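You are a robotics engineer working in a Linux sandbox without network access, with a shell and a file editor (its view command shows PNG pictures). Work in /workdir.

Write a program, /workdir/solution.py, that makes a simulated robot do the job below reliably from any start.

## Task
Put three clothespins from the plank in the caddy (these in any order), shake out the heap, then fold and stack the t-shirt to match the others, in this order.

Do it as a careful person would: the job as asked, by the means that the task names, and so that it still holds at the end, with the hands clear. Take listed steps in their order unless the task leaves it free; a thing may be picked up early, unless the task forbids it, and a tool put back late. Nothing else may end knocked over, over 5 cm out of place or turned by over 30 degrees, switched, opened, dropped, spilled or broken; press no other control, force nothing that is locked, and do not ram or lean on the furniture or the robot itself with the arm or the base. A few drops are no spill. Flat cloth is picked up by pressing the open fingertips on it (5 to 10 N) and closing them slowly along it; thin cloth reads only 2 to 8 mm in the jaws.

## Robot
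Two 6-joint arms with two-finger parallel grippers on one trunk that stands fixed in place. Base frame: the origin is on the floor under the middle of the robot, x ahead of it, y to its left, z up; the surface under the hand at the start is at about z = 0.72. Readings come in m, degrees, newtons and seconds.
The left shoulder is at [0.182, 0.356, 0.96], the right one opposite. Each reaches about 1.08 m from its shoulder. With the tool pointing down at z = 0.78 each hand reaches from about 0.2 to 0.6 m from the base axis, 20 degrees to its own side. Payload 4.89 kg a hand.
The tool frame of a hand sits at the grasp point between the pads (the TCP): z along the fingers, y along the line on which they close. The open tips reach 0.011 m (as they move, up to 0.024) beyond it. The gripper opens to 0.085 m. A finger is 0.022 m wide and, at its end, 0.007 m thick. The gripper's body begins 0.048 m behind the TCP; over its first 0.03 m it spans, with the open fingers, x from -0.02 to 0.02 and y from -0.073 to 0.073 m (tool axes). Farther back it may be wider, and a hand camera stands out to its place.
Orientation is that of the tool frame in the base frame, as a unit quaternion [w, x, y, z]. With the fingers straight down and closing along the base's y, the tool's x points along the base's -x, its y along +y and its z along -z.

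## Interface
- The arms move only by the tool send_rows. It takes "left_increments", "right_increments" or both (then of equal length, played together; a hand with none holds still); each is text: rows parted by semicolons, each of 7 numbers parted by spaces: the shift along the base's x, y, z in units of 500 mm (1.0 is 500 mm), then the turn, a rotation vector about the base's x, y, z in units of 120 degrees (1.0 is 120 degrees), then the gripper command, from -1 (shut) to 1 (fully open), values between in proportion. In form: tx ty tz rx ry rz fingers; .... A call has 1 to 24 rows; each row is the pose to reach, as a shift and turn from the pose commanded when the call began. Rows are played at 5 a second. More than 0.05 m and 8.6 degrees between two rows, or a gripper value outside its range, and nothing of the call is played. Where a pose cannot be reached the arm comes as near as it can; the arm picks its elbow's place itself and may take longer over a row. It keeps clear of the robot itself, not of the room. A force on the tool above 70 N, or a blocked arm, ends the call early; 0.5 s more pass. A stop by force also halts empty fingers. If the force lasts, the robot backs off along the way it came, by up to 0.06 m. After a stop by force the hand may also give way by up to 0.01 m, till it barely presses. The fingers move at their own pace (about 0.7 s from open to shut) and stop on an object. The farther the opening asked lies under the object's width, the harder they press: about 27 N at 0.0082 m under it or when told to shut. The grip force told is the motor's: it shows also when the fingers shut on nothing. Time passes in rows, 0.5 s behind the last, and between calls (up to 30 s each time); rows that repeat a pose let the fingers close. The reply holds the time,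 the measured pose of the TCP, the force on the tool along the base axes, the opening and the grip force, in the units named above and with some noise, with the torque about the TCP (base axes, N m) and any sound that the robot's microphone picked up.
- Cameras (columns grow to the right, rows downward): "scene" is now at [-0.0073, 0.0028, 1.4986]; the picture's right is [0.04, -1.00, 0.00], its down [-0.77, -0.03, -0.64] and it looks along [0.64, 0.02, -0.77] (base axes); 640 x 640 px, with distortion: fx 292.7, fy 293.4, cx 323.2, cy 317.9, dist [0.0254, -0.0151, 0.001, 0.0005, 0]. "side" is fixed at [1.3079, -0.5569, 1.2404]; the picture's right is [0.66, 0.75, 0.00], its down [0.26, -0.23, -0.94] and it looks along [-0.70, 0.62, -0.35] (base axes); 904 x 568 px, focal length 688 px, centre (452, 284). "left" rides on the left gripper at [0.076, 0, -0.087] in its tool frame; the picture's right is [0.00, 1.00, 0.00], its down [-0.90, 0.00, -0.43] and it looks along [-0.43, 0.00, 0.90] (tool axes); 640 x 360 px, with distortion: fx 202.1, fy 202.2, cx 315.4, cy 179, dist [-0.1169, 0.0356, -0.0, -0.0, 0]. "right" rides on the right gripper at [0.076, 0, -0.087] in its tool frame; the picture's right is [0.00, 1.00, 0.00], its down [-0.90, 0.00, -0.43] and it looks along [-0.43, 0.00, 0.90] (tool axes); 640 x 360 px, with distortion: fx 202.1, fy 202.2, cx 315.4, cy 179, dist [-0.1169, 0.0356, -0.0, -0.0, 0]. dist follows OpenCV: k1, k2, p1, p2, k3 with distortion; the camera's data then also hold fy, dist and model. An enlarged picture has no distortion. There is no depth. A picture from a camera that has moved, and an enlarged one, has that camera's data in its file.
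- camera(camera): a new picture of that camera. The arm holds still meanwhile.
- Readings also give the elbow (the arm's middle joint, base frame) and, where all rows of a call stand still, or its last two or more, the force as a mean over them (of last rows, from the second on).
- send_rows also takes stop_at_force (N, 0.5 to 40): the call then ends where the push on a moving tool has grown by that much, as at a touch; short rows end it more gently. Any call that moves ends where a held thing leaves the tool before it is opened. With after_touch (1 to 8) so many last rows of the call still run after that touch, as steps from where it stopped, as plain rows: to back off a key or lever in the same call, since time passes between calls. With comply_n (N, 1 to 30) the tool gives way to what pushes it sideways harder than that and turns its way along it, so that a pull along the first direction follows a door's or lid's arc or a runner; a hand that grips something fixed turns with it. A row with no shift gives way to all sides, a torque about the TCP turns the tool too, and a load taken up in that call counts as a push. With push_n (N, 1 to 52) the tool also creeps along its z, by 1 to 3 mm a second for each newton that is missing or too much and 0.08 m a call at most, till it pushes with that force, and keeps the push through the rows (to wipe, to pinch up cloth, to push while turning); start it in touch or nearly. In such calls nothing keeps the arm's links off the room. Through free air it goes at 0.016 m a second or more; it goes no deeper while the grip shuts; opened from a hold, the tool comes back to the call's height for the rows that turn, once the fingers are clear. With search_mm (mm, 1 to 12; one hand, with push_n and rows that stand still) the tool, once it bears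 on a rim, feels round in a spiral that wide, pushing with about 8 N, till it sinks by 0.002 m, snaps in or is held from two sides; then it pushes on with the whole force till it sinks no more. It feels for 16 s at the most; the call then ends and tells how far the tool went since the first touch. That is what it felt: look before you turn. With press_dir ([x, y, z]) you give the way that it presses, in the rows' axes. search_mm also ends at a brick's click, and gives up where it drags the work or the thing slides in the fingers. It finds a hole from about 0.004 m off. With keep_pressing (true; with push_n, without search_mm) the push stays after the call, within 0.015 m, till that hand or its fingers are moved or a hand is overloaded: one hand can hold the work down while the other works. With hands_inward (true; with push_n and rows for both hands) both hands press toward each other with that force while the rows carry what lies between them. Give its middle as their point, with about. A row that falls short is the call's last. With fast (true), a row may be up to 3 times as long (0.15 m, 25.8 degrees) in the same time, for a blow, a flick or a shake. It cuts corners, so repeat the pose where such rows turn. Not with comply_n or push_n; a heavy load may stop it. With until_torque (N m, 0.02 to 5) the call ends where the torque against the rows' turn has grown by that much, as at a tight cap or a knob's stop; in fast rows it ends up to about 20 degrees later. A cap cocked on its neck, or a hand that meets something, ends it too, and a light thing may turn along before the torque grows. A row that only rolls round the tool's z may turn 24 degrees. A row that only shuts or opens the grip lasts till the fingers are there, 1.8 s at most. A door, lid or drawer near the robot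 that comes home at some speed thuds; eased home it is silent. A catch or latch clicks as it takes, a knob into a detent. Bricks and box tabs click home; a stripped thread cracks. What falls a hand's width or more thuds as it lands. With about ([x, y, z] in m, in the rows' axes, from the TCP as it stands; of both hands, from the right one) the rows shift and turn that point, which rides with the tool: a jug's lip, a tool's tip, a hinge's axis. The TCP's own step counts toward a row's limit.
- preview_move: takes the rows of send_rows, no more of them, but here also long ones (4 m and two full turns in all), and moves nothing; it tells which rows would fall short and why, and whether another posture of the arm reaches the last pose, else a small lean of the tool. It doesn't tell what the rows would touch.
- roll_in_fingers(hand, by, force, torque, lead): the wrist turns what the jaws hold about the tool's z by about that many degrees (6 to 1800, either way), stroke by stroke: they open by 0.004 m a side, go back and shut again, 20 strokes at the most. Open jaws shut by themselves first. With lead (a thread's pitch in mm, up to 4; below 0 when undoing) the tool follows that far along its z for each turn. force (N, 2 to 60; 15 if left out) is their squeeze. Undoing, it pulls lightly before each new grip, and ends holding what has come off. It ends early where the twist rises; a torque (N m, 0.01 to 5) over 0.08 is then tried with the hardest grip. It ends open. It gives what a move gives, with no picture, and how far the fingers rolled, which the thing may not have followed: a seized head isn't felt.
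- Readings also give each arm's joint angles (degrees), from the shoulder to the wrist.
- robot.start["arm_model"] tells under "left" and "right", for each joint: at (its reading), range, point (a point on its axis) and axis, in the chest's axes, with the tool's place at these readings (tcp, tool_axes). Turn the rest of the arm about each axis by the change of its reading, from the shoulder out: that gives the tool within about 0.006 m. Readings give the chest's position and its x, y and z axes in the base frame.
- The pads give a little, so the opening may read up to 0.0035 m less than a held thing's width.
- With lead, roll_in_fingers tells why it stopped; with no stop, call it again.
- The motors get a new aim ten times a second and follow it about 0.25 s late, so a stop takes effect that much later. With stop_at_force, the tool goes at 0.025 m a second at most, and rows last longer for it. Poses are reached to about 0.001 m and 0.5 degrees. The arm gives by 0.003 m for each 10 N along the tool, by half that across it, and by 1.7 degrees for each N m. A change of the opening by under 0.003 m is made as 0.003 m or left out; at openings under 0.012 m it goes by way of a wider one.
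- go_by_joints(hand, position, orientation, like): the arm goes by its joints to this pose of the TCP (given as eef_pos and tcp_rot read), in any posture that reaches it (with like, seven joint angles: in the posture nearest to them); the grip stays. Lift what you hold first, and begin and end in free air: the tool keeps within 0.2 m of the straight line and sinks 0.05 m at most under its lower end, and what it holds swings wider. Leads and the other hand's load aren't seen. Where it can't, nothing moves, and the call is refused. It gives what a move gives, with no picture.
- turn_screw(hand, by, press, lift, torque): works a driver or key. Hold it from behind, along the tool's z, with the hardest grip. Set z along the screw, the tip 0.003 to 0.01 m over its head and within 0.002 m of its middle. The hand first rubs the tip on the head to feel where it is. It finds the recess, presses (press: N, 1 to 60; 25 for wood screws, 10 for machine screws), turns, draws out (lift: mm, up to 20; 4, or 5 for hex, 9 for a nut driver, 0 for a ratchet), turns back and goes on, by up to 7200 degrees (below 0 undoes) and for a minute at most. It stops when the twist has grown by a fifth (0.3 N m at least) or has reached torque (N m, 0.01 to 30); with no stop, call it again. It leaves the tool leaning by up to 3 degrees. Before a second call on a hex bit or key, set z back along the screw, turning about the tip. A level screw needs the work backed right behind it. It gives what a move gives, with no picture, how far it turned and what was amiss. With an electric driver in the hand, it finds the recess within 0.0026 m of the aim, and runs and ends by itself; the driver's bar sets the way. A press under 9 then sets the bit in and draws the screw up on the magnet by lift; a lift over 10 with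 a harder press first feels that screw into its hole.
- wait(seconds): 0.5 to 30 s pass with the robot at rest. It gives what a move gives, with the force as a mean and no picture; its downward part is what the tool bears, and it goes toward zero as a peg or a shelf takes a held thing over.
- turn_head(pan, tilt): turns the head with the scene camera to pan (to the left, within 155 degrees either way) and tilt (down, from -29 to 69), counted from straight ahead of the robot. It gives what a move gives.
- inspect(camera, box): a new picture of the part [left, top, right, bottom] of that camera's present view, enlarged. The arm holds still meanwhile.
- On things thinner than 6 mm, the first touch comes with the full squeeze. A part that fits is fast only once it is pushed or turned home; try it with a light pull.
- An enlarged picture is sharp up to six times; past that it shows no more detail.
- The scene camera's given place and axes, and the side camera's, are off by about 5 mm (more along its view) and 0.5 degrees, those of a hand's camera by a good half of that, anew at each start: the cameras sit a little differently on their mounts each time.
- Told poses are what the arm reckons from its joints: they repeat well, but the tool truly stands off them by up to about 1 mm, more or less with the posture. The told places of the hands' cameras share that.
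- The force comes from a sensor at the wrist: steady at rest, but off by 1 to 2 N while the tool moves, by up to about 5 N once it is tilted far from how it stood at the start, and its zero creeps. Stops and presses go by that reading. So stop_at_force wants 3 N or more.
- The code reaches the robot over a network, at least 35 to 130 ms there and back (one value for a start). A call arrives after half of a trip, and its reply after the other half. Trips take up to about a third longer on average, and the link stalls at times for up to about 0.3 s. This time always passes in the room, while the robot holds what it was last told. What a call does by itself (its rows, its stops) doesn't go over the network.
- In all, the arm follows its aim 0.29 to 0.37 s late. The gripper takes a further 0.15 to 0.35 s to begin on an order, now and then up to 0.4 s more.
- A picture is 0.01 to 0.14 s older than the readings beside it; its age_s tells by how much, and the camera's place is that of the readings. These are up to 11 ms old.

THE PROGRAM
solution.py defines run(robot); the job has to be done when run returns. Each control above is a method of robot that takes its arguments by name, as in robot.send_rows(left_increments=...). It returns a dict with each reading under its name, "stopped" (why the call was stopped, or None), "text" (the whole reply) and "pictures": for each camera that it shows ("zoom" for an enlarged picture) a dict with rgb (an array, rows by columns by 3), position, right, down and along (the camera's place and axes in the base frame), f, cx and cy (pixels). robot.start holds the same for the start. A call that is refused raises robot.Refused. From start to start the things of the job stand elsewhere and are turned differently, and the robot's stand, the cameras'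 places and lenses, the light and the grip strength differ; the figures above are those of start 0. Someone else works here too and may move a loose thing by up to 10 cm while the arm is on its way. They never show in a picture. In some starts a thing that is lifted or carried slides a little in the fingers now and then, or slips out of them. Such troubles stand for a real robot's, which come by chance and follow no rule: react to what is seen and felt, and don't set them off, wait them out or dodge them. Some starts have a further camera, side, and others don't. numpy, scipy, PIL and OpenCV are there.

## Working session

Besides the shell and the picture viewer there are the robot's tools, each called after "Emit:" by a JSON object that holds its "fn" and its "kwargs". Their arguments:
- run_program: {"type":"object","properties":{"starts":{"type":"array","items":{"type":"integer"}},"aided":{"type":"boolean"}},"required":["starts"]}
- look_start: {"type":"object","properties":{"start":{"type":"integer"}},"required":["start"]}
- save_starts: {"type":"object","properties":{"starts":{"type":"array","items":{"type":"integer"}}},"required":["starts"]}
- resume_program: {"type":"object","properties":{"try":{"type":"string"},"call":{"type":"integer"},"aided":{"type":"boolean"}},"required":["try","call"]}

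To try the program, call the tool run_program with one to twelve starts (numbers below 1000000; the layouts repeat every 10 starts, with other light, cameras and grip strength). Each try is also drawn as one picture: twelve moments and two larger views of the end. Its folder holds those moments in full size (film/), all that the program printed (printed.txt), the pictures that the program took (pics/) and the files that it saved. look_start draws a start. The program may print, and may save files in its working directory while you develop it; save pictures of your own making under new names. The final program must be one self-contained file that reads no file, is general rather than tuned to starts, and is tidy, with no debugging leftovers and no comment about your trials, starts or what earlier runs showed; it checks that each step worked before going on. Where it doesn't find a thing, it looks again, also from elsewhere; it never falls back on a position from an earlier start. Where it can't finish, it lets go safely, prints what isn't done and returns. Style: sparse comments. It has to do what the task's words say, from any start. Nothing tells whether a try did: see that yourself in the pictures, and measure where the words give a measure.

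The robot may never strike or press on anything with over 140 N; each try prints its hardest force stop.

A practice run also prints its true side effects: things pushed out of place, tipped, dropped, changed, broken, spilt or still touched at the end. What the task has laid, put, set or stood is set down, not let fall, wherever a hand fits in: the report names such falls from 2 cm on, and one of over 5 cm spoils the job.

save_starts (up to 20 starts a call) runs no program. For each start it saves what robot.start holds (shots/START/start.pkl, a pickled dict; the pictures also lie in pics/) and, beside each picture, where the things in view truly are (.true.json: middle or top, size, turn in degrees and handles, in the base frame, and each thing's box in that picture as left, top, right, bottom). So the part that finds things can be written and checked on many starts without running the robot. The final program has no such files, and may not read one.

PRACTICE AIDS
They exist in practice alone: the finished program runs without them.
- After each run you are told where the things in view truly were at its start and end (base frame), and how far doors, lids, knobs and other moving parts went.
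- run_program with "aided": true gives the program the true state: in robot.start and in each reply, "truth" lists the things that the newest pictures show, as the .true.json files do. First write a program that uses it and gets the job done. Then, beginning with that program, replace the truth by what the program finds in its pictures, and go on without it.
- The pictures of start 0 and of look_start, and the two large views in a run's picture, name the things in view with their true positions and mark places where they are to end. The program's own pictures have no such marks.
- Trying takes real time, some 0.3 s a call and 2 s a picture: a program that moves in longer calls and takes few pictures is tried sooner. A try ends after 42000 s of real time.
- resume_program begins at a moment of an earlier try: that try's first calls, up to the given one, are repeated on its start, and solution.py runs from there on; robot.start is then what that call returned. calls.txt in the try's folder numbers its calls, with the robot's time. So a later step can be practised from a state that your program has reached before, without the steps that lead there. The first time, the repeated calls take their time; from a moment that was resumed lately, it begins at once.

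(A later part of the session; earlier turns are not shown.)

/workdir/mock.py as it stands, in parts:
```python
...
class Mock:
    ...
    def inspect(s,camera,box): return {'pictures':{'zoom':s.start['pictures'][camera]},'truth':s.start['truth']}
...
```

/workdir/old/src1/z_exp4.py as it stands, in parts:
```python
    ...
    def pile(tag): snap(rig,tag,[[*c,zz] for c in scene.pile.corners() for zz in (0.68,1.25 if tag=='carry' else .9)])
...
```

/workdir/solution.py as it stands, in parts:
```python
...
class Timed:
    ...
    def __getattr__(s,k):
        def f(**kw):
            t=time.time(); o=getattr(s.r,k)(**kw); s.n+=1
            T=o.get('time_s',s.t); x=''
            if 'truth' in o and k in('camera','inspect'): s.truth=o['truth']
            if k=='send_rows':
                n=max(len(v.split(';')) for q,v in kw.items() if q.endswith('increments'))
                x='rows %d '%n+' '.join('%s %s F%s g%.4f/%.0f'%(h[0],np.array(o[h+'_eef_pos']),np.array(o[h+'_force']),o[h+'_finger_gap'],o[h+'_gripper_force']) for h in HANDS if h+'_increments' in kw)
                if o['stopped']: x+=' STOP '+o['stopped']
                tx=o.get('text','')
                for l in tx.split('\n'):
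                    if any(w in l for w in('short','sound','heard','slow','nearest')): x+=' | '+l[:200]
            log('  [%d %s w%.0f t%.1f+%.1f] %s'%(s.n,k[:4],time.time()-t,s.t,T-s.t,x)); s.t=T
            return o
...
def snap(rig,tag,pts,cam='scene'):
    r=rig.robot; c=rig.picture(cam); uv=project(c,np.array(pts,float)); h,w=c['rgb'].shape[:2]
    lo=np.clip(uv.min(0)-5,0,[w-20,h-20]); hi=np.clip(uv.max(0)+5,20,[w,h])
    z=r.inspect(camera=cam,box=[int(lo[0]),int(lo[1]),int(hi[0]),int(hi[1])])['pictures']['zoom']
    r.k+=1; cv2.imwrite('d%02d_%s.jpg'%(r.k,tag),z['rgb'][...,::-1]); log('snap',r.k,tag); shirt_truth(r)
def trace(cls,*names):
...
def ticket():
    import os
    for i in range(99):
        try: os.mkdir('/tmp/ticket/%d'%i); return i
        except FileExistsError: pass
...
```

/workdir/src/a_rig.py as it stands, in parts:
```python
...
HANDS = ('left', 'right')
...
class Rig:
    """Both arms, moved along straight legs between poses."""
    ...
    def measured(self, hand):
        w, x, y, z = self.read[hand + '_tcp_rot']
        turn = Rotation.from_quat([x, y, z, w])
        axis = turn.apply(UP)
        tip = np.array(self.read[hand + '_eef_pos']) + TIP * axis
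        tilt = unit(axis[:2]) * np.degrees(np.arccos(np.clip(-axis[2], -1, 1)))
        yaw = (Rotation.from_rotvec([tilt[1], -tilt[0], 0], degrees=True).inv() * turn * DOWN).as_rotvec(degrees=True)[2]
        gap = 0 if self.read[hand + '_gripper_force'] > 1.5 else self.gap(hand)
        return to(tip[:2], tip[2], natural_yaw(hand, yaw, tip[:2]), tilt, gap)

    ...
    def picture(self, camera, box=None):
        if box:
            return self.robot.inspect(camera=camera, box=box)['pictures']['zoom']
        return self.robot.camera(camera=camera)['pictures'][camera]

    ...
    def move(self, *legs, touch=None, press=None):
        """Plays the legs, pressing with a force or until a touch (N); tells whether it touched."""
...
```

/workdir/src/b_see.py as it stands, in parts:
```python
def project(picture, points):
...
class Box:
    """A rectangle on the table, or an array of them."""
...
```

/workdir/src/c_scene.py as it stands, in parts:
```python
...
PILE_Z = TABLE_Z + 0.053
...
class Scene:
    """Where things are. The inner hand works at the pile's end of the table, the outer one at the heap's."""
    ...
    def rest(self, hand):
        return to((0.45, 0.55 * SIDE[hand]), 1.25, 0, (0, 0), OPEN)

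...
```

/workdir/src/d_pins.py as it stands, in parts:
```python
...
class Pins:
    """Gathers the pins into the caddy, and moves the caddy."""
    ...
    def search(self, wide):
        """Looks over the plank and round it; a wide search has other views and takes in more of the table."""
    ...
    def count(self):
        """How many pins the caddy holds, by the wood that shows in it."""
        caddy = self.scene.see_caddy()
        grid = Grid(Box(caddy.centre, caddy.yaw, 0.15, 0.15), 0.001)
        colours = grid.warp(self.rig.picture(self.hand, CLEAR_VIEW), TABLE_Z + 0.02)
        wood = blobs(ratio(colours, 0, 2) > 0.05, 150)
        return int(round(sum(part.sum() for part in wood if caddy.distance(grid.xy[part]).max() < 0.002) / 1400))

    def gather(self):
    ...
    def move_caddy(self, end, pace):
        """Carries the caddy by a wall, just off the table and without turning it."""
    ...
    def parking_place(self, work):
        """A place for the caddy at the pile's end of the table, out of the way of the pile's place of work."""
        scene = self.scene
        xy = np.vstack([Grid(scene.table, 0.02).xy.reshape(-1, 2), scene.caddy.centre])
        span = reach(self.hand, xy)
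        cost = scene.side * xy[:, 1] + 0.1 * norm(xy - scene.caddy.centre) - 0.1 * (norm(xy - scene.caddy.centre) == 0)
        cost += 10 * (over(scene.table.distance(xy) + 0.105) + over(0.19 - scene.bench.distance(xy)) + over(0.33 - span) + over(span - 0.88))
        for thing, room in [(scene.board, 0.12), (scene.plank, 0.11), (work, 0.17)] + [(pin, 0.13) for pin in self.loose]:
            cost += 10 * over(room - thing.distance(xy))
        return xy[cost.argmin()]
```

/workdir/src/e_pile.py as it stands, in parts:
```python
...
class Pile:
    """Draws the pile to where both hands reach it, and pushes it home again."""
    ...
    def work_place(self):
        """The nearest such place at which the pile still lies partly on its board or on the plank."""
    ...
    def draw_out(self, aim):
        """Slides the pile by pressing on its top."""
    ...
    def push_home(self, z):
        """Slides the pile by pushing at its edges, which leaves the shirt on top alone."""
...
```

```bash
cd /workdir; cat old/src1/e_fold.py old/src1/z_exp10.py; sed -n 60,161p old/src1/b_see.py; cat mock.py | head -120; cat ld.py; cat /tmp/t4.py
```

```text
NECK = 0.158
class Fold(Shirt):
    def see(self, hands, z=TABLE_Z + 0.004):
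        mask, ink = False, 0.0
        for hand in hands:
            colours = self.grid.warp(self.rig.picture(hand), z)
            seen = cloth_mask(colours) & self.free
            mask, ink = mask | seen, np.maximum(ink, ink_of(colours, seen, self.grid.cell))
        parts = blobs(mask, 400)
        if not parts:
            raise Trouble('the shirt is not in sight')
        self.points = self.grid.xy[parts[0]]
        self.chest, self.ink = find_print(ink * parts[0], self.grid, self.points.mean(0))
        return self.points

    def lay_across(self, width, way):
        rig = self.rig
        across = toward(90 - self.side * way * 13)
        ahead = -way * left_of(across)
        corner = np.array([self.near + (0.57 if way > 0 else 0.17), self.middle - self.side * 0.31])
        last = corner + self.side * width / 2 * across
        yaws = {h: rig.nearest_yaw(h, heading(across), last) for h in HANDS}
        first = last - 0.64 * ahead
        rig.move(self.pair(first, across, width, 1.36, yaws, pace=CARRY), self.pair(first, across, width, 1.3),
                 self.pair(last - 0.46 * ahead, across, width, 1.19, pace=0.06),
                 self.pair(last, across, width, TABLE_Z + 0.03, pace=0.06))
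        self.overview(np.array([self.near + 0.37, self.middle]), toward(0), *self.let_go(HANDS))

    def ridge(self, spots, closing, jaw, depth=0.002, pitch=None):
        rig, poses = self.rig, {}
        for hand, xy in spots.items():
            poses[hand], cost = grip_pose(hand, xy, TABLE_Z - depth, np.array([closing[hand]]), np.zeros(1), *([(pitch[hand],)] if pitch else []))
        def leg(up, gap, **options):
            return {h: to(p[:2], p[2] + up, p[3], p[4:6], gap) for h, p in poses.items()} | options
        rig.move(leg(0.09, jaw), leg(0.045, jaw), leg(0.018, jaw), leg(0.006, jaw), leg(0, jaw, rows=2),
                 leg(0, 0.65 * jaw), leg(0, 0.3 * jaw), leg(0.001, 0.01), leg(0.001, 0), leg(0.001, 0))
        return all(rig.holds(hand) for hand in spots)

    def take_fold_line(self, way, jaw=0.045):
        f = self.chest
        s = np.sign(left_of(f.along)[0] * way)
        local = f.local(self.points)
        line = local[np.abs(local[:, 1] - s * 0.143) < 0.012, 0]
        ends = sorted([f.at(line.min() + 0.018, s * 0.143), f.at(line.max() - 0.016, s * 0.143)], key=lambda p: -p[1])
        across = unit(ends[0] - ends[1])
        log('ends', ends)
        return self.ridge(dict(zip(HANDS, ends)), {h: heading(across) - 90 - 90 * k for h, k in SIDE.items()}, jaw)

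    def drape(self, way, h0=0.305, x=0.53, more=0.04):
        rig = self.rig
        across, ahead = np.array([0.0, 1.0]), np.array([way, 0.0])
        width = self.span()
        yaws = {h: -90 * k for h, k in SIDE.items()}
        centre = np.array([x, self.middle - self.side * 0.0])
        def at(u, z, **options):
            return self.pair(centre + u * ahead, across, width, TABLE_Z + z, yaws, **options)
        rig.move({h: to(z=TABLE_Z + 0.06) for h in HANDS} | {'pace': 0.03}, at(0.16, 0.66, pace=CARRY),
                 *self.shake(lambda z: at(0.16, z), 0.66, 0.06))
        width += more
        rig.move(at(0.16, 0.66, rows=2), at(0.16, 0.66))
        self.peek('hang')
        rig.move(at(0.16, 0.56), at(-0.08, h0 + 0.03, pace=LAY), at(-0.17, h0, pace=0.035), at(-0.14, h0 - 0.005))
        self.peek('turn')
        last = at(0.135, 0.022, pace=0.035)
        for h in HANDS:
            last[h][4:6] = -45 * ahead
        rig.move(last, {h: to() for h in HANDS})
        self.peek('laid')
        self.overview(centre, toward(0), *self.withdraw(), z=TABLE_Z + 0.01)

    def withdraw(self, gap=0.025):
        rig = self.rig
        back = {h: rig.pose[h][:3] - 0.05 * finger_axis(rig.sent[h][4:6]) for h in HANDS}
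        return [{h: to(gap=gap) for h in HANDS}, {h: to(back[h][:2], back[h][2]) for h in HANDS} | {'pace': 0.025},
                {h: to(z=back[h][2] + 0.06) for h in HANDS}]

    def take_cross_line(self, jaw=0.05):
        f = self.chest
        local = f.local(self.points)
        ahead = local[np.abs(local[:, 1]) < 0.1, 0].min() + 0.365
        sides = outline(local, ahead)
        log('sides', sides, [outline(local, a) for a in (-0.08, 0.05, 0.3, 0.4)])
        spots = {'left': f.at(ahead, sides[1] - 0.018), 'right': f.at(ahead, sides[0] + 0.018)}
        return self.ridge(spots, {h: heading(f.along) - 90 for h in HANDS}, jaw, pitch={'left': 17, 'right': -10})

    def put(self, pile, top, more=0.01):
        rig = self.rig
        width, across = self.span() + more, left_of(pile.along)
        yaws = {h: heading(pile.along) - 90 for h in HANDS}
        def at(u, z, **options):
            leg = self.pair(pile.at(u), across, width, top + z, yaws, **options)
            for h, s in SIDE.items():
                leg[h][4:6] = -s * 14 * across
            return leg
        rig.move({h: to(z=TABLE_Z + 0.06) for h in HANDS} | {'pace': 0.03}, {h: to(z=TABLE_Z + 0.42) for h in HANDS} | {'pace': LAY})
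        rig.move(at(-0.186, 0.42, pace=LAY, rows=8), at(-0.186, 0.42, rows=2))
        self.peek('turned')
        last = at(0.17, 0.025, pace=0.035)
        for h in HANDS:
            last[h][4:6] -= 45 * pile.along
        rig.move(at(-0.186, 0.36, pace=0.035), last, {h: to() for h in HANDS})
        self.overview(pile.centre, toward(0), *self.withdraw(0.035), z=top + 0.015, height=0.33)
class Fold2(Fold):
    def take_fold_line(self, way, jaw=0.06):
        f = self.chest
        s = np.sign(left_of(f.along)[0] * way)
        local = f.local(self.points)
        top = local[np.abs(local[:, 1] - s * 0.131) < 0.012, 0].min(); hem = local[np.abs(local[:, 1] - s * 0.146) < 0.012, 0].max()
        ends = [f.at(hem - 0.016, s * 0.146), f.at(top + 0.018, s * 0.131)]
        across = unit(ends[0] - ends[1])
        log('ends', ends)
        return self.ridge(dict(zip(HANDS, ends)), {h: heading(across) - 90 - 90 * k for h, k in SIDE.items()}, jaw)

    def drape(self, way, x=0.53, more=0.06):
        rig = self.rig
        across, ahead = np.array([0.0, 1.0]), np.array([way, 0.0])
        width = self.span(); half={'left':0.146,'right':0.131}
        yaws = {h: -90 * k for h, k in SIDE.items()}
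        centre = np.array([x, self.middle])
        def at(u, z, ku=0, kz=0, **options):
            return {h: to(centre + (u+ku*half[h]) * ahead + s*width/2*across, TABLE_Z + z+kz*half[h], yaws[h], (0,0)) for h,s in SIDE.items()} | options
        rig.move({h: to(z=TABLE_Z + 0.06) for h in HANDS} | {'pace': 0.03}, at(0.16, 0.66, pace=CARRY),
                 *self.shake(lambda z: at(0.16, z), 0.66, 0.06))
        width += more
        last = at(-0.008, 0.022, 1, pace=0.035)
        for h in HANDS:
            last[h][4:6] = -25 * ahead
        rig.move(at(0.16, 0.66, rows=2), at(0.16, 0.66), at(0.16, 0.56), at(0.063, 0.05, -1, 2, pace=LAY), at(-0.027, 0.02, -1, 2, pace=0.035), at(0.003, 0.015, -1, 2),
                 last, {h: to() for h in HANDS})
        self.overview(centre, toward(0), *self.withdraw(), z=TABLE_Z + 0.01)

    def take_cross_line(self, jaw=0.065):
        f = self.chest
        local = f.local(self.points)
        ahead = local[np.abs(local[:, 1]) < 0.1, 0].min() + 0.372
        sides = outline(local, ahead)
        log('sides', sides, [outline(local, a) for a in (-0.08, 0.05, 0.3, 0.4)])
        spots = {'left': f.at(ahead, sides.mean() + 0.08), 'right': f.at(ahead, sides.mean() - 0.08)}
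        return self.ridge(spots, {h: heading(f.along) - 90 for h in HANDS}, jaw, pitch={'left': 20, 'right': -28})

    def put(self, pile, top, more=0.012):
        rig = self.rig
        width, across = self.span() + more, left_of(pile.along)
        yaws = {h: heading(pile.along) - 90 for h in HANDS}
        def at(u, z, **options):
            leg = self.pair(pile.at(u), across, width, top + z, yaws, **options)
            leg['left'][4:6] = -20 * across; leg['right'][4:6] = 48 * across
            return leg
        rig.move({h: to(z=TABLE_Z + 0.06) for h in HANDS} | {'pace': 0.03}, {h: to(z=TABLE_Z + 0.42) for h in HANDS} | {'pace': LAY},
                 at(-0.186, 0.42, pace=LAY, rows=8), at(-0.186, 0.42, rows=2))
        self.peek('turned')
        last = at(0.17, 0.025, pace=0.035)
        for h in HANDS:
            last[h][4:6] -= 20 * pile.along
        rig.move(at(-0.186, 0.36, pace=0.035), last, {h: to() for h in HANDS})
        self.overview(pile.centre, toward(0), *self.withdraw(0.035), z=top + 0.015, height=0.33)

def run(robot):
    k=8; robot=Timed(robot); rig=Rig(robot); scene=Known(k); S=Fold2(rig,scene)
    debug_see(Fold); trace(Fold2,'lay_across','ridge','drape','put')
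    def zone(tag,z=1.4): snap(rig,tag,[[x,y,zz] for x in (S.near+.03,.9) for y in (S.middle-.36,S.middle+.36) for zz in (TABLE_Z,z)])
    def peek(tag):
        z=max(rig.pose['left'][2],.8)
        zone(tag,z)
        snap(rig,tag+'_s',[[x,y,zz] for x in (S.near+.03,.8) for y in (S.middle-.33,S.middle+.33) for zz in (TABLE_Z,z)],'side')
    S.peek=peek
    try:
        S.lay_across(S.span(),1)
        S.take_fold_line(1)
        S.drape(1)
        for i in range(3): rig.move({h:to() for h in HANDS}|{'rows':5})
        S.take_cross_line()
        S.put(Box((.6,0),(1,0),.372,.286),TABLE_Z); rig.pose['left'][2]=.8; peek('done')
    except Trouble as e:
        log('TROUBLE',e); print(e); zone('trouble')
    print(robot.t)
        return np.array([self.at(a * self.length / 2, b * self.width / 2) for a, b in ((1, 1), (1, -1), (-1, -1), (-1, 1))])


class Grid:
    """Cells over a box, for looking at pictures from straight above."""

    def __init__(self, box, cell, margin=0.0):
        self.cell = cell
        ahead, aside = (np.arange(-size / 2 - margin, size / 2 + margin, cell) for size in (box.length, box.width))
        self.xy = box.at(ahead[:, None, None], aside[None, :, None])

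    def warp(self, picture, z):
        return sample(picture, np.dstack([self.xy, np.full(self.xy.shape[:2], z)]))


def cloth_mask(colours):
    colours = cv2.GaussianBlur(colours, (0, 0), 0.8)
    red, lit = redness(colours), colours[..., 0] > 45
    if lit.sum() < 50:
        return lit
    return opened(lit & (red > np.percentile(red[lit], 25) + 0.29), 3)


def print_area(colours, mask, cell):
    """Area of lettering on the cloth: darker and less red than around it, as shadows in folds are not."""
    colours = cv2.GaussianBlur(colours, (0, 0), 0.7)
    inner = cv2.erode(cv2.morphologyEx(mask.astype(np.uint8), cv2.MORPH_CLOSE, disc(9)), disc(int(0.04 / cell) | 1)) > 0
    size = int(0.09 / cell) | 1
    around = cv2.medianBlur(np.clip(colours, 0, 255).astype(np.uint8), size).astype(np.float32)
    ink = (colours[..., 0] < 0.86 * around[..., 0]) & (redness(colours) < redness(around) - 0.025)
    return (ink & inner).sum() * cell ** 2


def ink_of(colours, mask, cell):
    """How much darker than around it the cloth is where it is also less red, as lettering is and shadows are not."""
    colours = cv2.GaussianBlur(colours, (0, 0), 0.7)
    inner = cv2.erode(cv2.morphologyEx(mask.astype(np.uint8), cv2.MORPH_CLOSE, disc(int(0.035 / cell) | 1)), disc(5)) > 0
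    around = cv2.medianBlur(np.clip(colours, 0, 255).astype(np.uint8), int(0.09 / cell) | 1).astype(np.float32)
    dark = 1 - colours[..., 0] / (around[..., 0] + 1)
    return np.clip(dark, 0, 0.3) * (inner & (dark > 0.1) & (redness(colours) < redness(around) - 0.02))


def find_print(ink, grid, body):
    """The frame of the line of lettering, pointing to the side of the garment's middle; and how clear it is."""
    points, weights = grid.xy[ink > 0], ink[ink > 0] * grid.cell ** 2 / 0.3
    best, frame = 0, None
    for angle in np.arange(0, 180, 3.0) if len(points) > 20 else []:
        axes = Box(points.mean(0), toward(angle), 0, 0)
        cells = np.clip(np.round(axes.local(points) / 0.004).astype(int) + 150, 0, 299)
        image = np.zeros((300, 300), np.float32)
        np.add.at(image, tuple(cells.T), weights)
        band = cv2.boxFilter(image, -1, (int(PRINT_LENGTH / 0.004) | 1, 7), normalize=False)
        _, score, _, (column, row) = cv2.minMaxLoc(band - 0.5 * (np.roll(band, 7, 0) + np.roll(band, -7, 0)))
        if score > best:
            best, frame = score, Box(axes.at((row - 150) * 0.004, (column - 150) * 0.004), axes.along, 0.036, PRINT_LENGTH + 0.03)
    if frame is None:
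        return None, 0
    for _ in range(2):
        inside = frame.distance(points) < 0
        ahead, aside = frame.local(points[inside]).T
        slope, offset = np.polyfit(aside, ahead, 1, w=np.sqrt(weights[inside]))
        middle = np.percentile(aside, [2, 98]).mean()
        frame.centre, frame.along = frame.at(offset + slope * middle, middle), unit(frame.at(1, -slope) - frame.centre)
    frame.along = frame.along * np.sign(frame.local(body)[0])
    return frame, best / (0.028 * PRINT_LENGTH)


def tip_of(points, score):
    """The point with the highest score, and the way from it into the cloth."""
    tip = points[np.argsort(score)[-6:]].mean(0)
    return tip, unit(points[norm(points - tip) < 0.07].mean(0) - tip)


def outline(local, ahead, half=0.015):
    """Right and left edge of a band across points in a garment's frame."""
    aside = local[np.abs(local[:, 0] - ahead) < half, 1]
    if len(aside) < 20:
        raise Trouble('the shirt is not where its outline should be')
    low, high = np.percentile(aside, [1, 99])
    return np.array([low, high]) + (high - low) * np.array([-0.01, 0.01])


def find_hem(points, width):
    """Best fit of a square end of this width, with its body away from the robot: its frame and score."""
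    cell, depth = 0.006, 0.3
    ahead, aside = np.meshgrid(np.arange(-0.05, depth, cell), np.arange(-width / 2 - 0.05, width / 2 + 0.05, cell), indexing='ij')
    inward = np.minimum(ahead, width / 2 - np.abs(aside))
    inside, outside = (inward > 0.008) & (inward < 0.045), inward < -0.008
    template = (inside / inside.sum() - outside / outside.sum()).astype(np.float32)
    best = (-1, None)
    for angle in np.arange(-105, 106, 2.5):
        frame = Box(points.mean(0), toward(angle), 0, 0)
        cells = np.clip(np.round(frame.local(points) / cell).astype(int) + 100, 0, 199)
        image = np.zeros((200, 200), np.float32)
        image[cells[:, 0], cells[:, 1]] = 1
        _, score, _, (column, row) = cv2.minMaxLoc(cv2.matchTemplate(image, template, cv2.TM_CCORR))
        if score > best[0]:
            middle = frame.at((row - 100) * cell - ahead[0, 0], (column - 100) * cell - aside[0, 0])
            best = (score, Box(middle, frame.along, 0, width))
    return best[1], best[0]


import pickle,json,sys,os,numpy as np,cv2,types
from scipy.spatial.transform import Rotation as Rot
def load():
    m=types.ModuleType('sol'); exec(compile(open('/workdir/solution.py').read(),'/workdir/solution.py','exec'),m.__dict__); return m
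def quat(q): return Rot.from_quat([q[1],q[2],q[3],q[0]])
def links(h,p,R):
    s=1 if h=='left' else -1; B=np.array([.06,.42*s,.96]); z=R.apply([0,0,1.]); C=p-.242*z; d=C-B
    phi=np.arctan2(d[1],d[0])+s*np.arcsin(.134/max(np.hypot(*d[:2]),.135)); r=np.array([np.cos(phi),np.sin(phi),0]); n=np.array([-r[1],r[0],0])
    k=np.cross(z,n); W=C-.1*k/np.linalg.norm(k); u=(W-B)@r; w=W[2]-B[2]; D=np.hypot(u,w)
    a=np.arctan2(w,u)+np.arccos(np.clip((.425**2+D*D-.392**2)/(2*.425*D),-1,1)); E=B+.425*(np.cos(a)*r+[0,0,np.sin(a)]); off=-s*n*.134
    segs=[(B-[0,0,.2],B+[0,0,.05],.075),(B+off,E+off,.062),(E+off,E,.06),(E,W-off,.048),(W-off*1.2,W+off*.3,.045),(W,C,.045),(C-.05*z,p-.09*z,.045),(p-.06*z-R.apply([0,.05,0]),p-.06*z+R.apply([0,.05,0]),.022),(p-.06*z,p+.015*z,.015),(p-.087*z,p-.087*z+R.apply([.076,0,0]),.022)]
    pts=np.array([[*(a+(b-a)*t),rr] for a,b,rr in segs for t in np.linspace(0,1,9)])
    return pts,D*np.sign(u+.05),np.degrees(phi)
class Mock:
    class Refused(Exception): pass
    def __init__(s,n):
        s.start=pickle.load(open(f'/workdir/shots/{n}/start.pkl','rb')); s.start['truth']=json.load(open(f'/workdir/shots/{n}/pics/000_scene.true.json'))['things']; s.st=dict(s.start); s.st['stopped']=None; s.n=0; s.tag=''
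    def send_rows(s,**kw):
        s.n+=1; T={}; n=0; msg={}
        for h in('left','right'):
            p0=np.array(s.st[h+'_eef_pos']);R0=quat(s.st[h+'_tcp_rot']); T[h]=[(p0,R0)]
            if h+'_increments' in kw:
                rows=np.array([[float(v) for v in r.split()] for r in kw[h+'_increments'].split(';')]); n=len(rows); assert n<=24 and np.isfinite(rows).all()
                k=3 if kw.get('fast') else 1
                for r in rows:
                    p=p0+r[:3]*.5;R=Rot.from_rotvec(r[3:6]*120,degrees=True)*R0; pp,RR=T[h][-1]
                    assert np.linalg.norm(p-pp)<=.05*k and np.degrees((R*RR.inv()).magnitude())<=8.6*k,(p,pp,np.degrees((R*RR.inv()).magnitude())); T[h].append((p,R))
                q=R.as_quat(); s.st[h+'_eef_pos']=list(p); s.st[h+'_tcp_rot']=[q[3],*q[:3]]; s.st[h+'_finger_gap']=max((rows[-1,6]+1)*.0425,.004)
        for i in range(1,n+1):
            L={}
            for h in T:
                p,R=T[h][min(i,len(T[h])-1)]; L[h],D,phi=links(h,p,R)
                if not .135<D<.815 and len(T[h])>1: msg['reach '+h]=(p.round(2),D.round(3))
                low=(L[h][9:,2]-L[h][9:,3]); low=np.delete(low,np.s_[63:72]).min()
                if low<.73: msg['low '+h]=round(low,3)
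                z=R.apply([0,0,1.]); nn=np.array([-np.sin(np.radians(phi)),np.cos(np.radians(phi)),0]); k=np.cross(z,nn); k/=np.linalg.norm(k); x=R.apply([1.,0,0])
                j6=np.degrees(np.arctan2(np.cross(k,-x)@z,k@-x))
                if abs(j6)>165: msg['j6 '+h]=round(j6)
                mast=np.hypot(L[h][:,0],L[h][:,1])-L[h][:,3]
                if mast.min()<.08: msg['mast '+h]=round(mast.min(),2)
            a,b=L['left'],L['right']; d=np.linalg.norm(a[:,None,:3]-b[None,:,:3],axis=-1)-a[:,None,3]-b[None,:,3]
            if d.min()<min(.045,msg.get('clear',(9,))[0]): ij=np.unravel_index(d.argmin(),d.shape); msg['clear']=(round(d.min(),3),int(ij[0]//9),int(ij[1]//9),i)
        if msg: print('  call',s.n,s.tag,msg)
        s.st['time_s']+=n*.2+.7
        return dict(s.st)
    def camera(s,camera): return {'pictures':s.start['pictures'],'truth':s.start['truth']}
    def inspect(s,camera,box): return {'pictures':{'zoom':s.start['pictures'][camera]},'truth':s.start['truth']}
    def __getattr__(s,k): return lambda **kw: dict(s.st)
def fake(m,R):
    S=m.Shirt; st={'stage':None,'n':0}
    for name in('hang_up','open_diagonal','lay_by_side','lay_by_hem','fold_sides','fold_in','fold_up','stack'):
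        def mk(name,f):
            def g(self,*a,**k):
                if name=='fold_in': st['folds']=st.get('folds',[])+[float(a[0].local(list(a[1].values())[0][0])[0])]
                else: st['stage']=name; st['n']=0; R.tag=name
                return f(self,*a,**k)
            return g
        if hasattr(S,name): setattr(S,name,mk(name,getattr(S,name)))
    half=[(0,.237),(.43,.237),(.41,.27),(.51,.345),(.62,.235),(.68,.09)]
    def poly(B,h): return np.array([B.at(a,b) for a,b in h]+[B.at(a,-b) for a,b in h[::-1]])
    def see(self,hands,z=0):
        s=st['stage']; st['n']+=1; P=self.rig.pose; B=self.spot
        if s=='hang_up' and not self.rig.holds(self.outer):
            t=[t for t in R.start['truth'] if t['name']=='orange t-shirt'][0]; pl=np.array(t['corners'])[:,:2]
        elif s=='hang_up':
            w=m.unit(P[self.outer][4:6]); e=P[self.outer][:2]; pl=np.array([e-.47*w,e-.2*w+.08*m.left_of(w),e-.2*w-.08*m.left_of(w)])
        elif s=='open_diagonal':
            a=P[self.inner][:2]; pl=np.array([a,a+[0,self.side*.7],a+[.44,self.side*.3]])
        elif s=='lay_by_side':
            pl=poly(self.hem,half)
        elif s=='lay_by_hem': pl=poly(B,half)
        elif s=='fold_sides':
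            f=st.get('folds',[]); lo=.143 if any(x<.2 for x in f) else .237
            pl=poly(B,[(0,lo)]+([(.43,.143),(.66,.143),(.68,.09)] if any(x>.3 for x in f) else half[1:]))
        else: pl=poly(B,[(.31,.143),(.66,.143),(.68,.09)])
        g=self.grid; im=np.zeros(g.xy.shape[:2],np.uint8); cv2.fillPoly(im,[np.round((pl-g.xy[0,0])/g.cell).astype(np.int32)[:,::-1].copy()],1)
        self.points=g.xy[im>0]; self.ink=0.; return self.points
    S.see=see; S.front_shows=lambda self,*a: self.side<0
    ta=S.tauten
    def tauten(self,c,a,z,w,most): return ta(self,c,a,z,w,0.7 if most>.72 else w+.04)
    S.tauten=tauten
if __name__=='__main__':
    os.makedirs('/tmp/mock',exist_ok=True); os.chdir('/tmp/mock')
    for n in sys.argv[1:]:
        print('start',n); os.system('rm -f /tmp/mock/*'); m=load(); R=Mock(n); fake(m,R); m.run(R); print(open('log.txt').readline().strip())
import pickle,glob,os,sys,types,numpy as np,cv2
from mont import mont
def mod(*files):
    m=types.ModuleType('sol'); exec(compile(''.join(open('/workdir/src/'+f).read() for f in files),'sol','exec'),m.__dict__); return m
def pk(run,tag): return pickle.load(open(f'/workdir/runs/{run}/{tag}.pkl','rb'))
ST=[0,1,2,3,4,5,6,7,8,9,13,16]
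import sys,time; sys.path.insert(0,'/workdir')
from ld import *
M=mod('a_rig.py','b_see.py','c_scene.py','d_pins.py','e_pile.py'); globals().update({k:v for k,v in vars(M).items() if k[0]!='_'})
np.set_printoptions(precision=3,suppress=True,linewidth=200)
L=mod('a_rig.py','b_see.py','x_debug.py').LAYOUTS
def known(k):
    h,n,e,c,p,q=L[k]; S=Scene.__new__(Scene); S.table=Box((n+.415,e-np.sign(e)*.645),0.,.83,1.29); S.caddy=Box(c[:2],c[2],.135,.135); S.plank=Box(p[:2],p[2],.32,.15); S.pile=Box(q[:2],q[2],.354,.278)
    S.inner='left' if S.pile.centre[1]>S.table.centre[1] else 'right'; S.outer,S.side=OTHER[S.inner],-SIDE[S.inner]; S.near=n; S.end=e
    S.bench=Box(S.table.at(0,-S.side*(.645+.53)),0.,2.,1.); S.board=Box(S.pile.at(-.008),S.pile.yaw,.37,.3); return S
def canvas(S):
    im=np.full((330,460,3),255,np.uint8); c=S.table.centre[1]
    def px(p): p=np.array(p); return np.round(np.stack([230-(p[...,1]-c)*280,340-p[...,0]*280-20],-1)).astype(np.int32)
    def box(B,col,t=1):
        cv2.polylines(im,[px(B.rim()[[0,1,3,2]])],True,col,t)
        if B.length>.35 and B.length<.7: cv2.circle(im,tuple(map(int,px(B.at(-B.length/2+.03)))),4,col,1)
    for B,col in ((S.table,(0,0,0)),(S.plank,(0,180,200)),(S.board,(60,90,120)),(S.caddy,(255,150,150))): box(B,col)
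    for h in HANDS: cv2.circle(im,tuple(map(int,px(AXIS[h]))),20,(100,100,100),1)
    return im,px,box
if __name__=='__main__':
  ims=[]
  for k in range(10):
    S=known(k); P=Pile(None,S); t0=time.time(); W=P.work_place(); N=Pins(None,S); pins={}
    for t in ('high_s','midz0','midz1'):
        for q in pk('013_start%d'%k,t)[1]:
            if q['name']=='clothespin': pins[tuple(q['centre'])]=q
    N.loose=[Box(q['centre'][:2],q['yaw'],.08,.018) for q in pins.values()]
    park=N.parking_place(W); via=N.way_for_caddy(S.caddy.centre,park); im,px,box=canvas(S); box(W,(0,0,255),2)
    cv2.polylines(im,[px([S.caddy.centre,via,park])],False,(255,0,0),1); S.caddy=Box(park,S.caddy.yaw,.135,.135); box(S.caddy,(255,0,0))
    print(k,'work',W.centre,W.yaw,'cost %.1f'%P.work_cost(W),'park',park,'%.1fs'%(time.time()-t0))
    for p in N.loose:
        box(p,(0,100,0)); g,m=N.grip_for(p); print('     pin',p.centre,p.yaw,'R%.2f'%reach(S.inner,p.centre),g,m,'clash %.1f'%S.clash(S.inner,g))
    ims.append(im)
  mont(ims,'v/m.jpg',4,330)
```

```bash
cd /workdir; sed -i 's/(work, 0.17)\]/(work, 0.135)]/' src/d_pins.py
cat > src/x_debug.py <<'EOF'
import time, pickle, traceback
def log(*a):
    with open('log.txt','a') as f: print(*a,file=f)
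np.set_printoptions(precision=3,suppress=True,linewidth=200)
def show(x):
    if isinstance(x,Box): return 'Box(%s %.1f %.3f %.3f)'%(x.centre,x.yaw,x.length,x.width) if np.ndim(x.yaw)==0 else 'Boxes'
    if isinstance(x,(tuple,list)): return '('+', '.join(show(y) for y in x[:8])+')'
    if isinstance(x,dict): return '{'+', '.join('%s: %s'%(k,show(v)) for k,v in x.items())+'}' if 'rgb' not in x else 'pic'
    if isinstance(x,np.ndarray): return str(x).replace('\n','') if x.size<16 else 'arr%s'%(x.shape,)
    if isinstance(x,float): return '%.3f'%x
    if callable(x) or isinstance(x,(Grid,Scene)): return '_'
    return str(x)
class Timed:
    def __init__(s,r): s.r=r; s.start=r.start; s.Refused=r.Refused; s.t=r.start.get('time_s',0); s.n=0; s.truth=r.start.get('truth',[]); s.k=0; s.pics=0
    def __getattr__(s,k):
        def f(**kw):
            t=time.time(); o=getattr(s.r,k)(**kw); s.n+=1
            T=o.get('time_s',s.t); x=''
            if k in('camera','inspect'):
                s.truth=o.get('truth',[]); x=kw['camera']
            if k=='send_rows':
                n=max(len(v.split(';')) for q,v in kw.items() if q.endswith('increments'))
                x='rows %d '%n+' '.join('%s %s F%s g%.4f/%.0f'%(h[0],np.array(o[h+'_eef_pos']),np.array(o[h+'_force']),o[h+'_finger_gap'],o[h+'_gripper_force']) for h in HANDS if h+'_increments' in kw)
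                if o['stopped']: x+=' STOP '+o['stopped']
                tx=o.get('text','')
                for l in tx.split('\n'):
                    if any(w in l for w in('short','sound','heard','slow','nearest')): x+=' | '+l[:200]
            log('  [%d %s w%.0f t%.1f+%.1f] %s'%(s.n,k[:4],time.time()-t,s.t,T-s.t,x)); s.t=T
            return o
        return f
def truth(r,*names):
    for t in r.truth:
        if any(n in t['name'] for n in names): log('   truth',t['name'],t.get('centre'),t.get('yaw'),t.get('size',''))
def snap(rig,tag,pts,cam='scene'):
    r=rig.robot; c=rig.picture(cam); uv=project(c,np.array(pts,float)); h,w=c['rgb'].shape[:2]
    lo=np.clip(uv.min(0)-5,0,[w-20,h-20]); hi=np.clip(uv.max(0)+5,20,[w,h])
    z=r.inspect(camera=cam,box=[int(lo[0]),int(lo[1]),int(hi[0]),int(hi[1])])['pictures']['zoom']
    r.k+=1; cv2.imwrite('d%02d_%s.jpg'%(r.k,tag),z['rgb'][...,::-1]); log('snap',r.k,tag)
def trace(cls,*names,tell=()):
    for n in names:
        def mk(n,f):
            def g(self,*a,**k):
                log('>',n,show(a),show(k) if k else '')
                try: o=f(self,*a,**k)
                except Trouble as e: log('!',n,e); raise
                if o is not None: log('<',n,show(o))
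                if tell: truth(self.rig.robot,*tell)
                return o
            return g
        setattr(cls,n,mk(n,getattr(cls,n)))
def trace_fn(*names):
    for n in names:
        def mk(n,f):
            def g(*a,**k):
                o=f(*a,**k); log('=',n,show(o)); return o
            return g
        globals()[n]=mk(n,globals()[n])
def ticket():
    import os
    for i in range(99):
        try: os.mkdir('/tmp/ticket/%d'%i); return i
        except FileExistsError: pass
EOF
cat > src/layouts.py <<'EOF'
# heap, near, end, caddy, plank, pile
LAYOUTS={0:((.668,-.204),.31,-.39,(.521,.262,-140),(.85,.435,0),(.933,.692,4)),1:((.589,-.317),.21,-.5,(.489,.235,23),(.759,.293,-1),(.838,.592,0)),
2:((.626,-.714),.25,-.85,(.59,-.027,172),(.766,-.028,0),(.851,.253,4)),3:((.785,.112),.255,.31,(.655,-.36,-108),(.545,-.52,0),(.508,-.81,183)),
4:((.687,-.353),.3,-.5,(.762,.195,64),(.86,.295,-4),(.925,.583,1)),5:((.586,-.268),.3,-.46,(.701,.299,126),(.85,.375,0),(.93,.63,0)),
6:((.784,.017),.26,.2,(.835,-.808,100),(.581,-.614,1),(.474,-.88,181)),7:((.627,-.486),.26,-.65,(.48,.06,-13),(.81,.16,5),(.84,.44,7)),
8:((.693,-.237),.31,-.39,(.458,.45,-15),(.834,.417,-6),(.917,.71,1)),9:((.596,-.39),.22,-.5,(.617,.219,-69),(.764,.318,-7),(.812,.601,8))}
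EOF
sed -i "s/L=mod('a_rig.py','b_see.py','x_debug.py').LAYOUTS/L=mod('layouts.py').LAYOUTS/" /tmp/t4.py; cp /tmp/t4.py t4.py
cat > src/z_test1.py <<'EOF'
def run(robot):
    robot=Timed(robot); rig=Rig(robot)
    trace_fn('find_table','find_pile','find_plank','find_caddy','find_pins','fit_pin')
    trace(Scene,'see_pile',tell=('shirt',)); trace(Scene,'see_caddy',tell=('caddy',))
    trace(Pins,'search','count',tell=('pin',)); trace(Pins,'grip_for','pick','place','move_caddy','parking_place','way_for_caddy')
    trace(Pile,'work_place','best_stroke','draw_out','push_home')
    try:
        scene=Scene(rig); pins=Pins(rig,scene); pile=Pile(rig,scene)
        pins.search(0)
        work=pile.work_place()
        home=scene.caddy.centre
        pins.move_caddy(pins.parking_place(work),0.03)
        pins.gather()
        pile.draw_out(work)
        pile.push_home(PILE_Z-0.012)
        pins.move_caddy(home,0.008)
        log('count',pins.count())
        rig.move({scene.inner:scene.rest(scene.inner)})
    except Exception as e:
        log(traceback.format_exc()); print(repr(e))
    print('time',robot.t,'calls',robot.n)
EOF
./mk.sh a_rig.py b_see.py c_scene.py d_pins.py e_pile.py x_debug.py z_test1.py; python t4.py | grep work; python -c "import solution"
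```

```text
0 work [0.693 0.472] -31.0 cost 0.0 park [0.47 0.73] 0.1s
1 work [0.698 0.472] -30.0 cost 0.0 park [0.41 0.62] 0.1s
2 work [0.771 0.253] -16.0 cost 0.0 park [0.45 0.27] 0.1s
3 work [ 0.668 -0.49 ] 218.0 cost 0.0 park [ 0.835 -0.82 ] 0.1s
4 work [0.685 0.483] -29.0 cost 0.0 park [0.4  0.62] 0.1s
5 work [0.69 0.47] -30.0 cost 0.0 park [0.42 0.66] 0.1s
6 work [ 0.674 -0.48 ] 216.0 cost 1.0 park [ 0.835 -0.808] 0.1s
7 work [0.76 0.42] -33.0 cost 0.0 park [0.42 0.47] 0.1s
8 work [0.697 0.47 ] -29.0 cost 0.0 park [0.45 0.73] 0.1s
9 work [0.692 0.461] -27.0 cost 0.0 park [0.42 0.62] 0.1s
```

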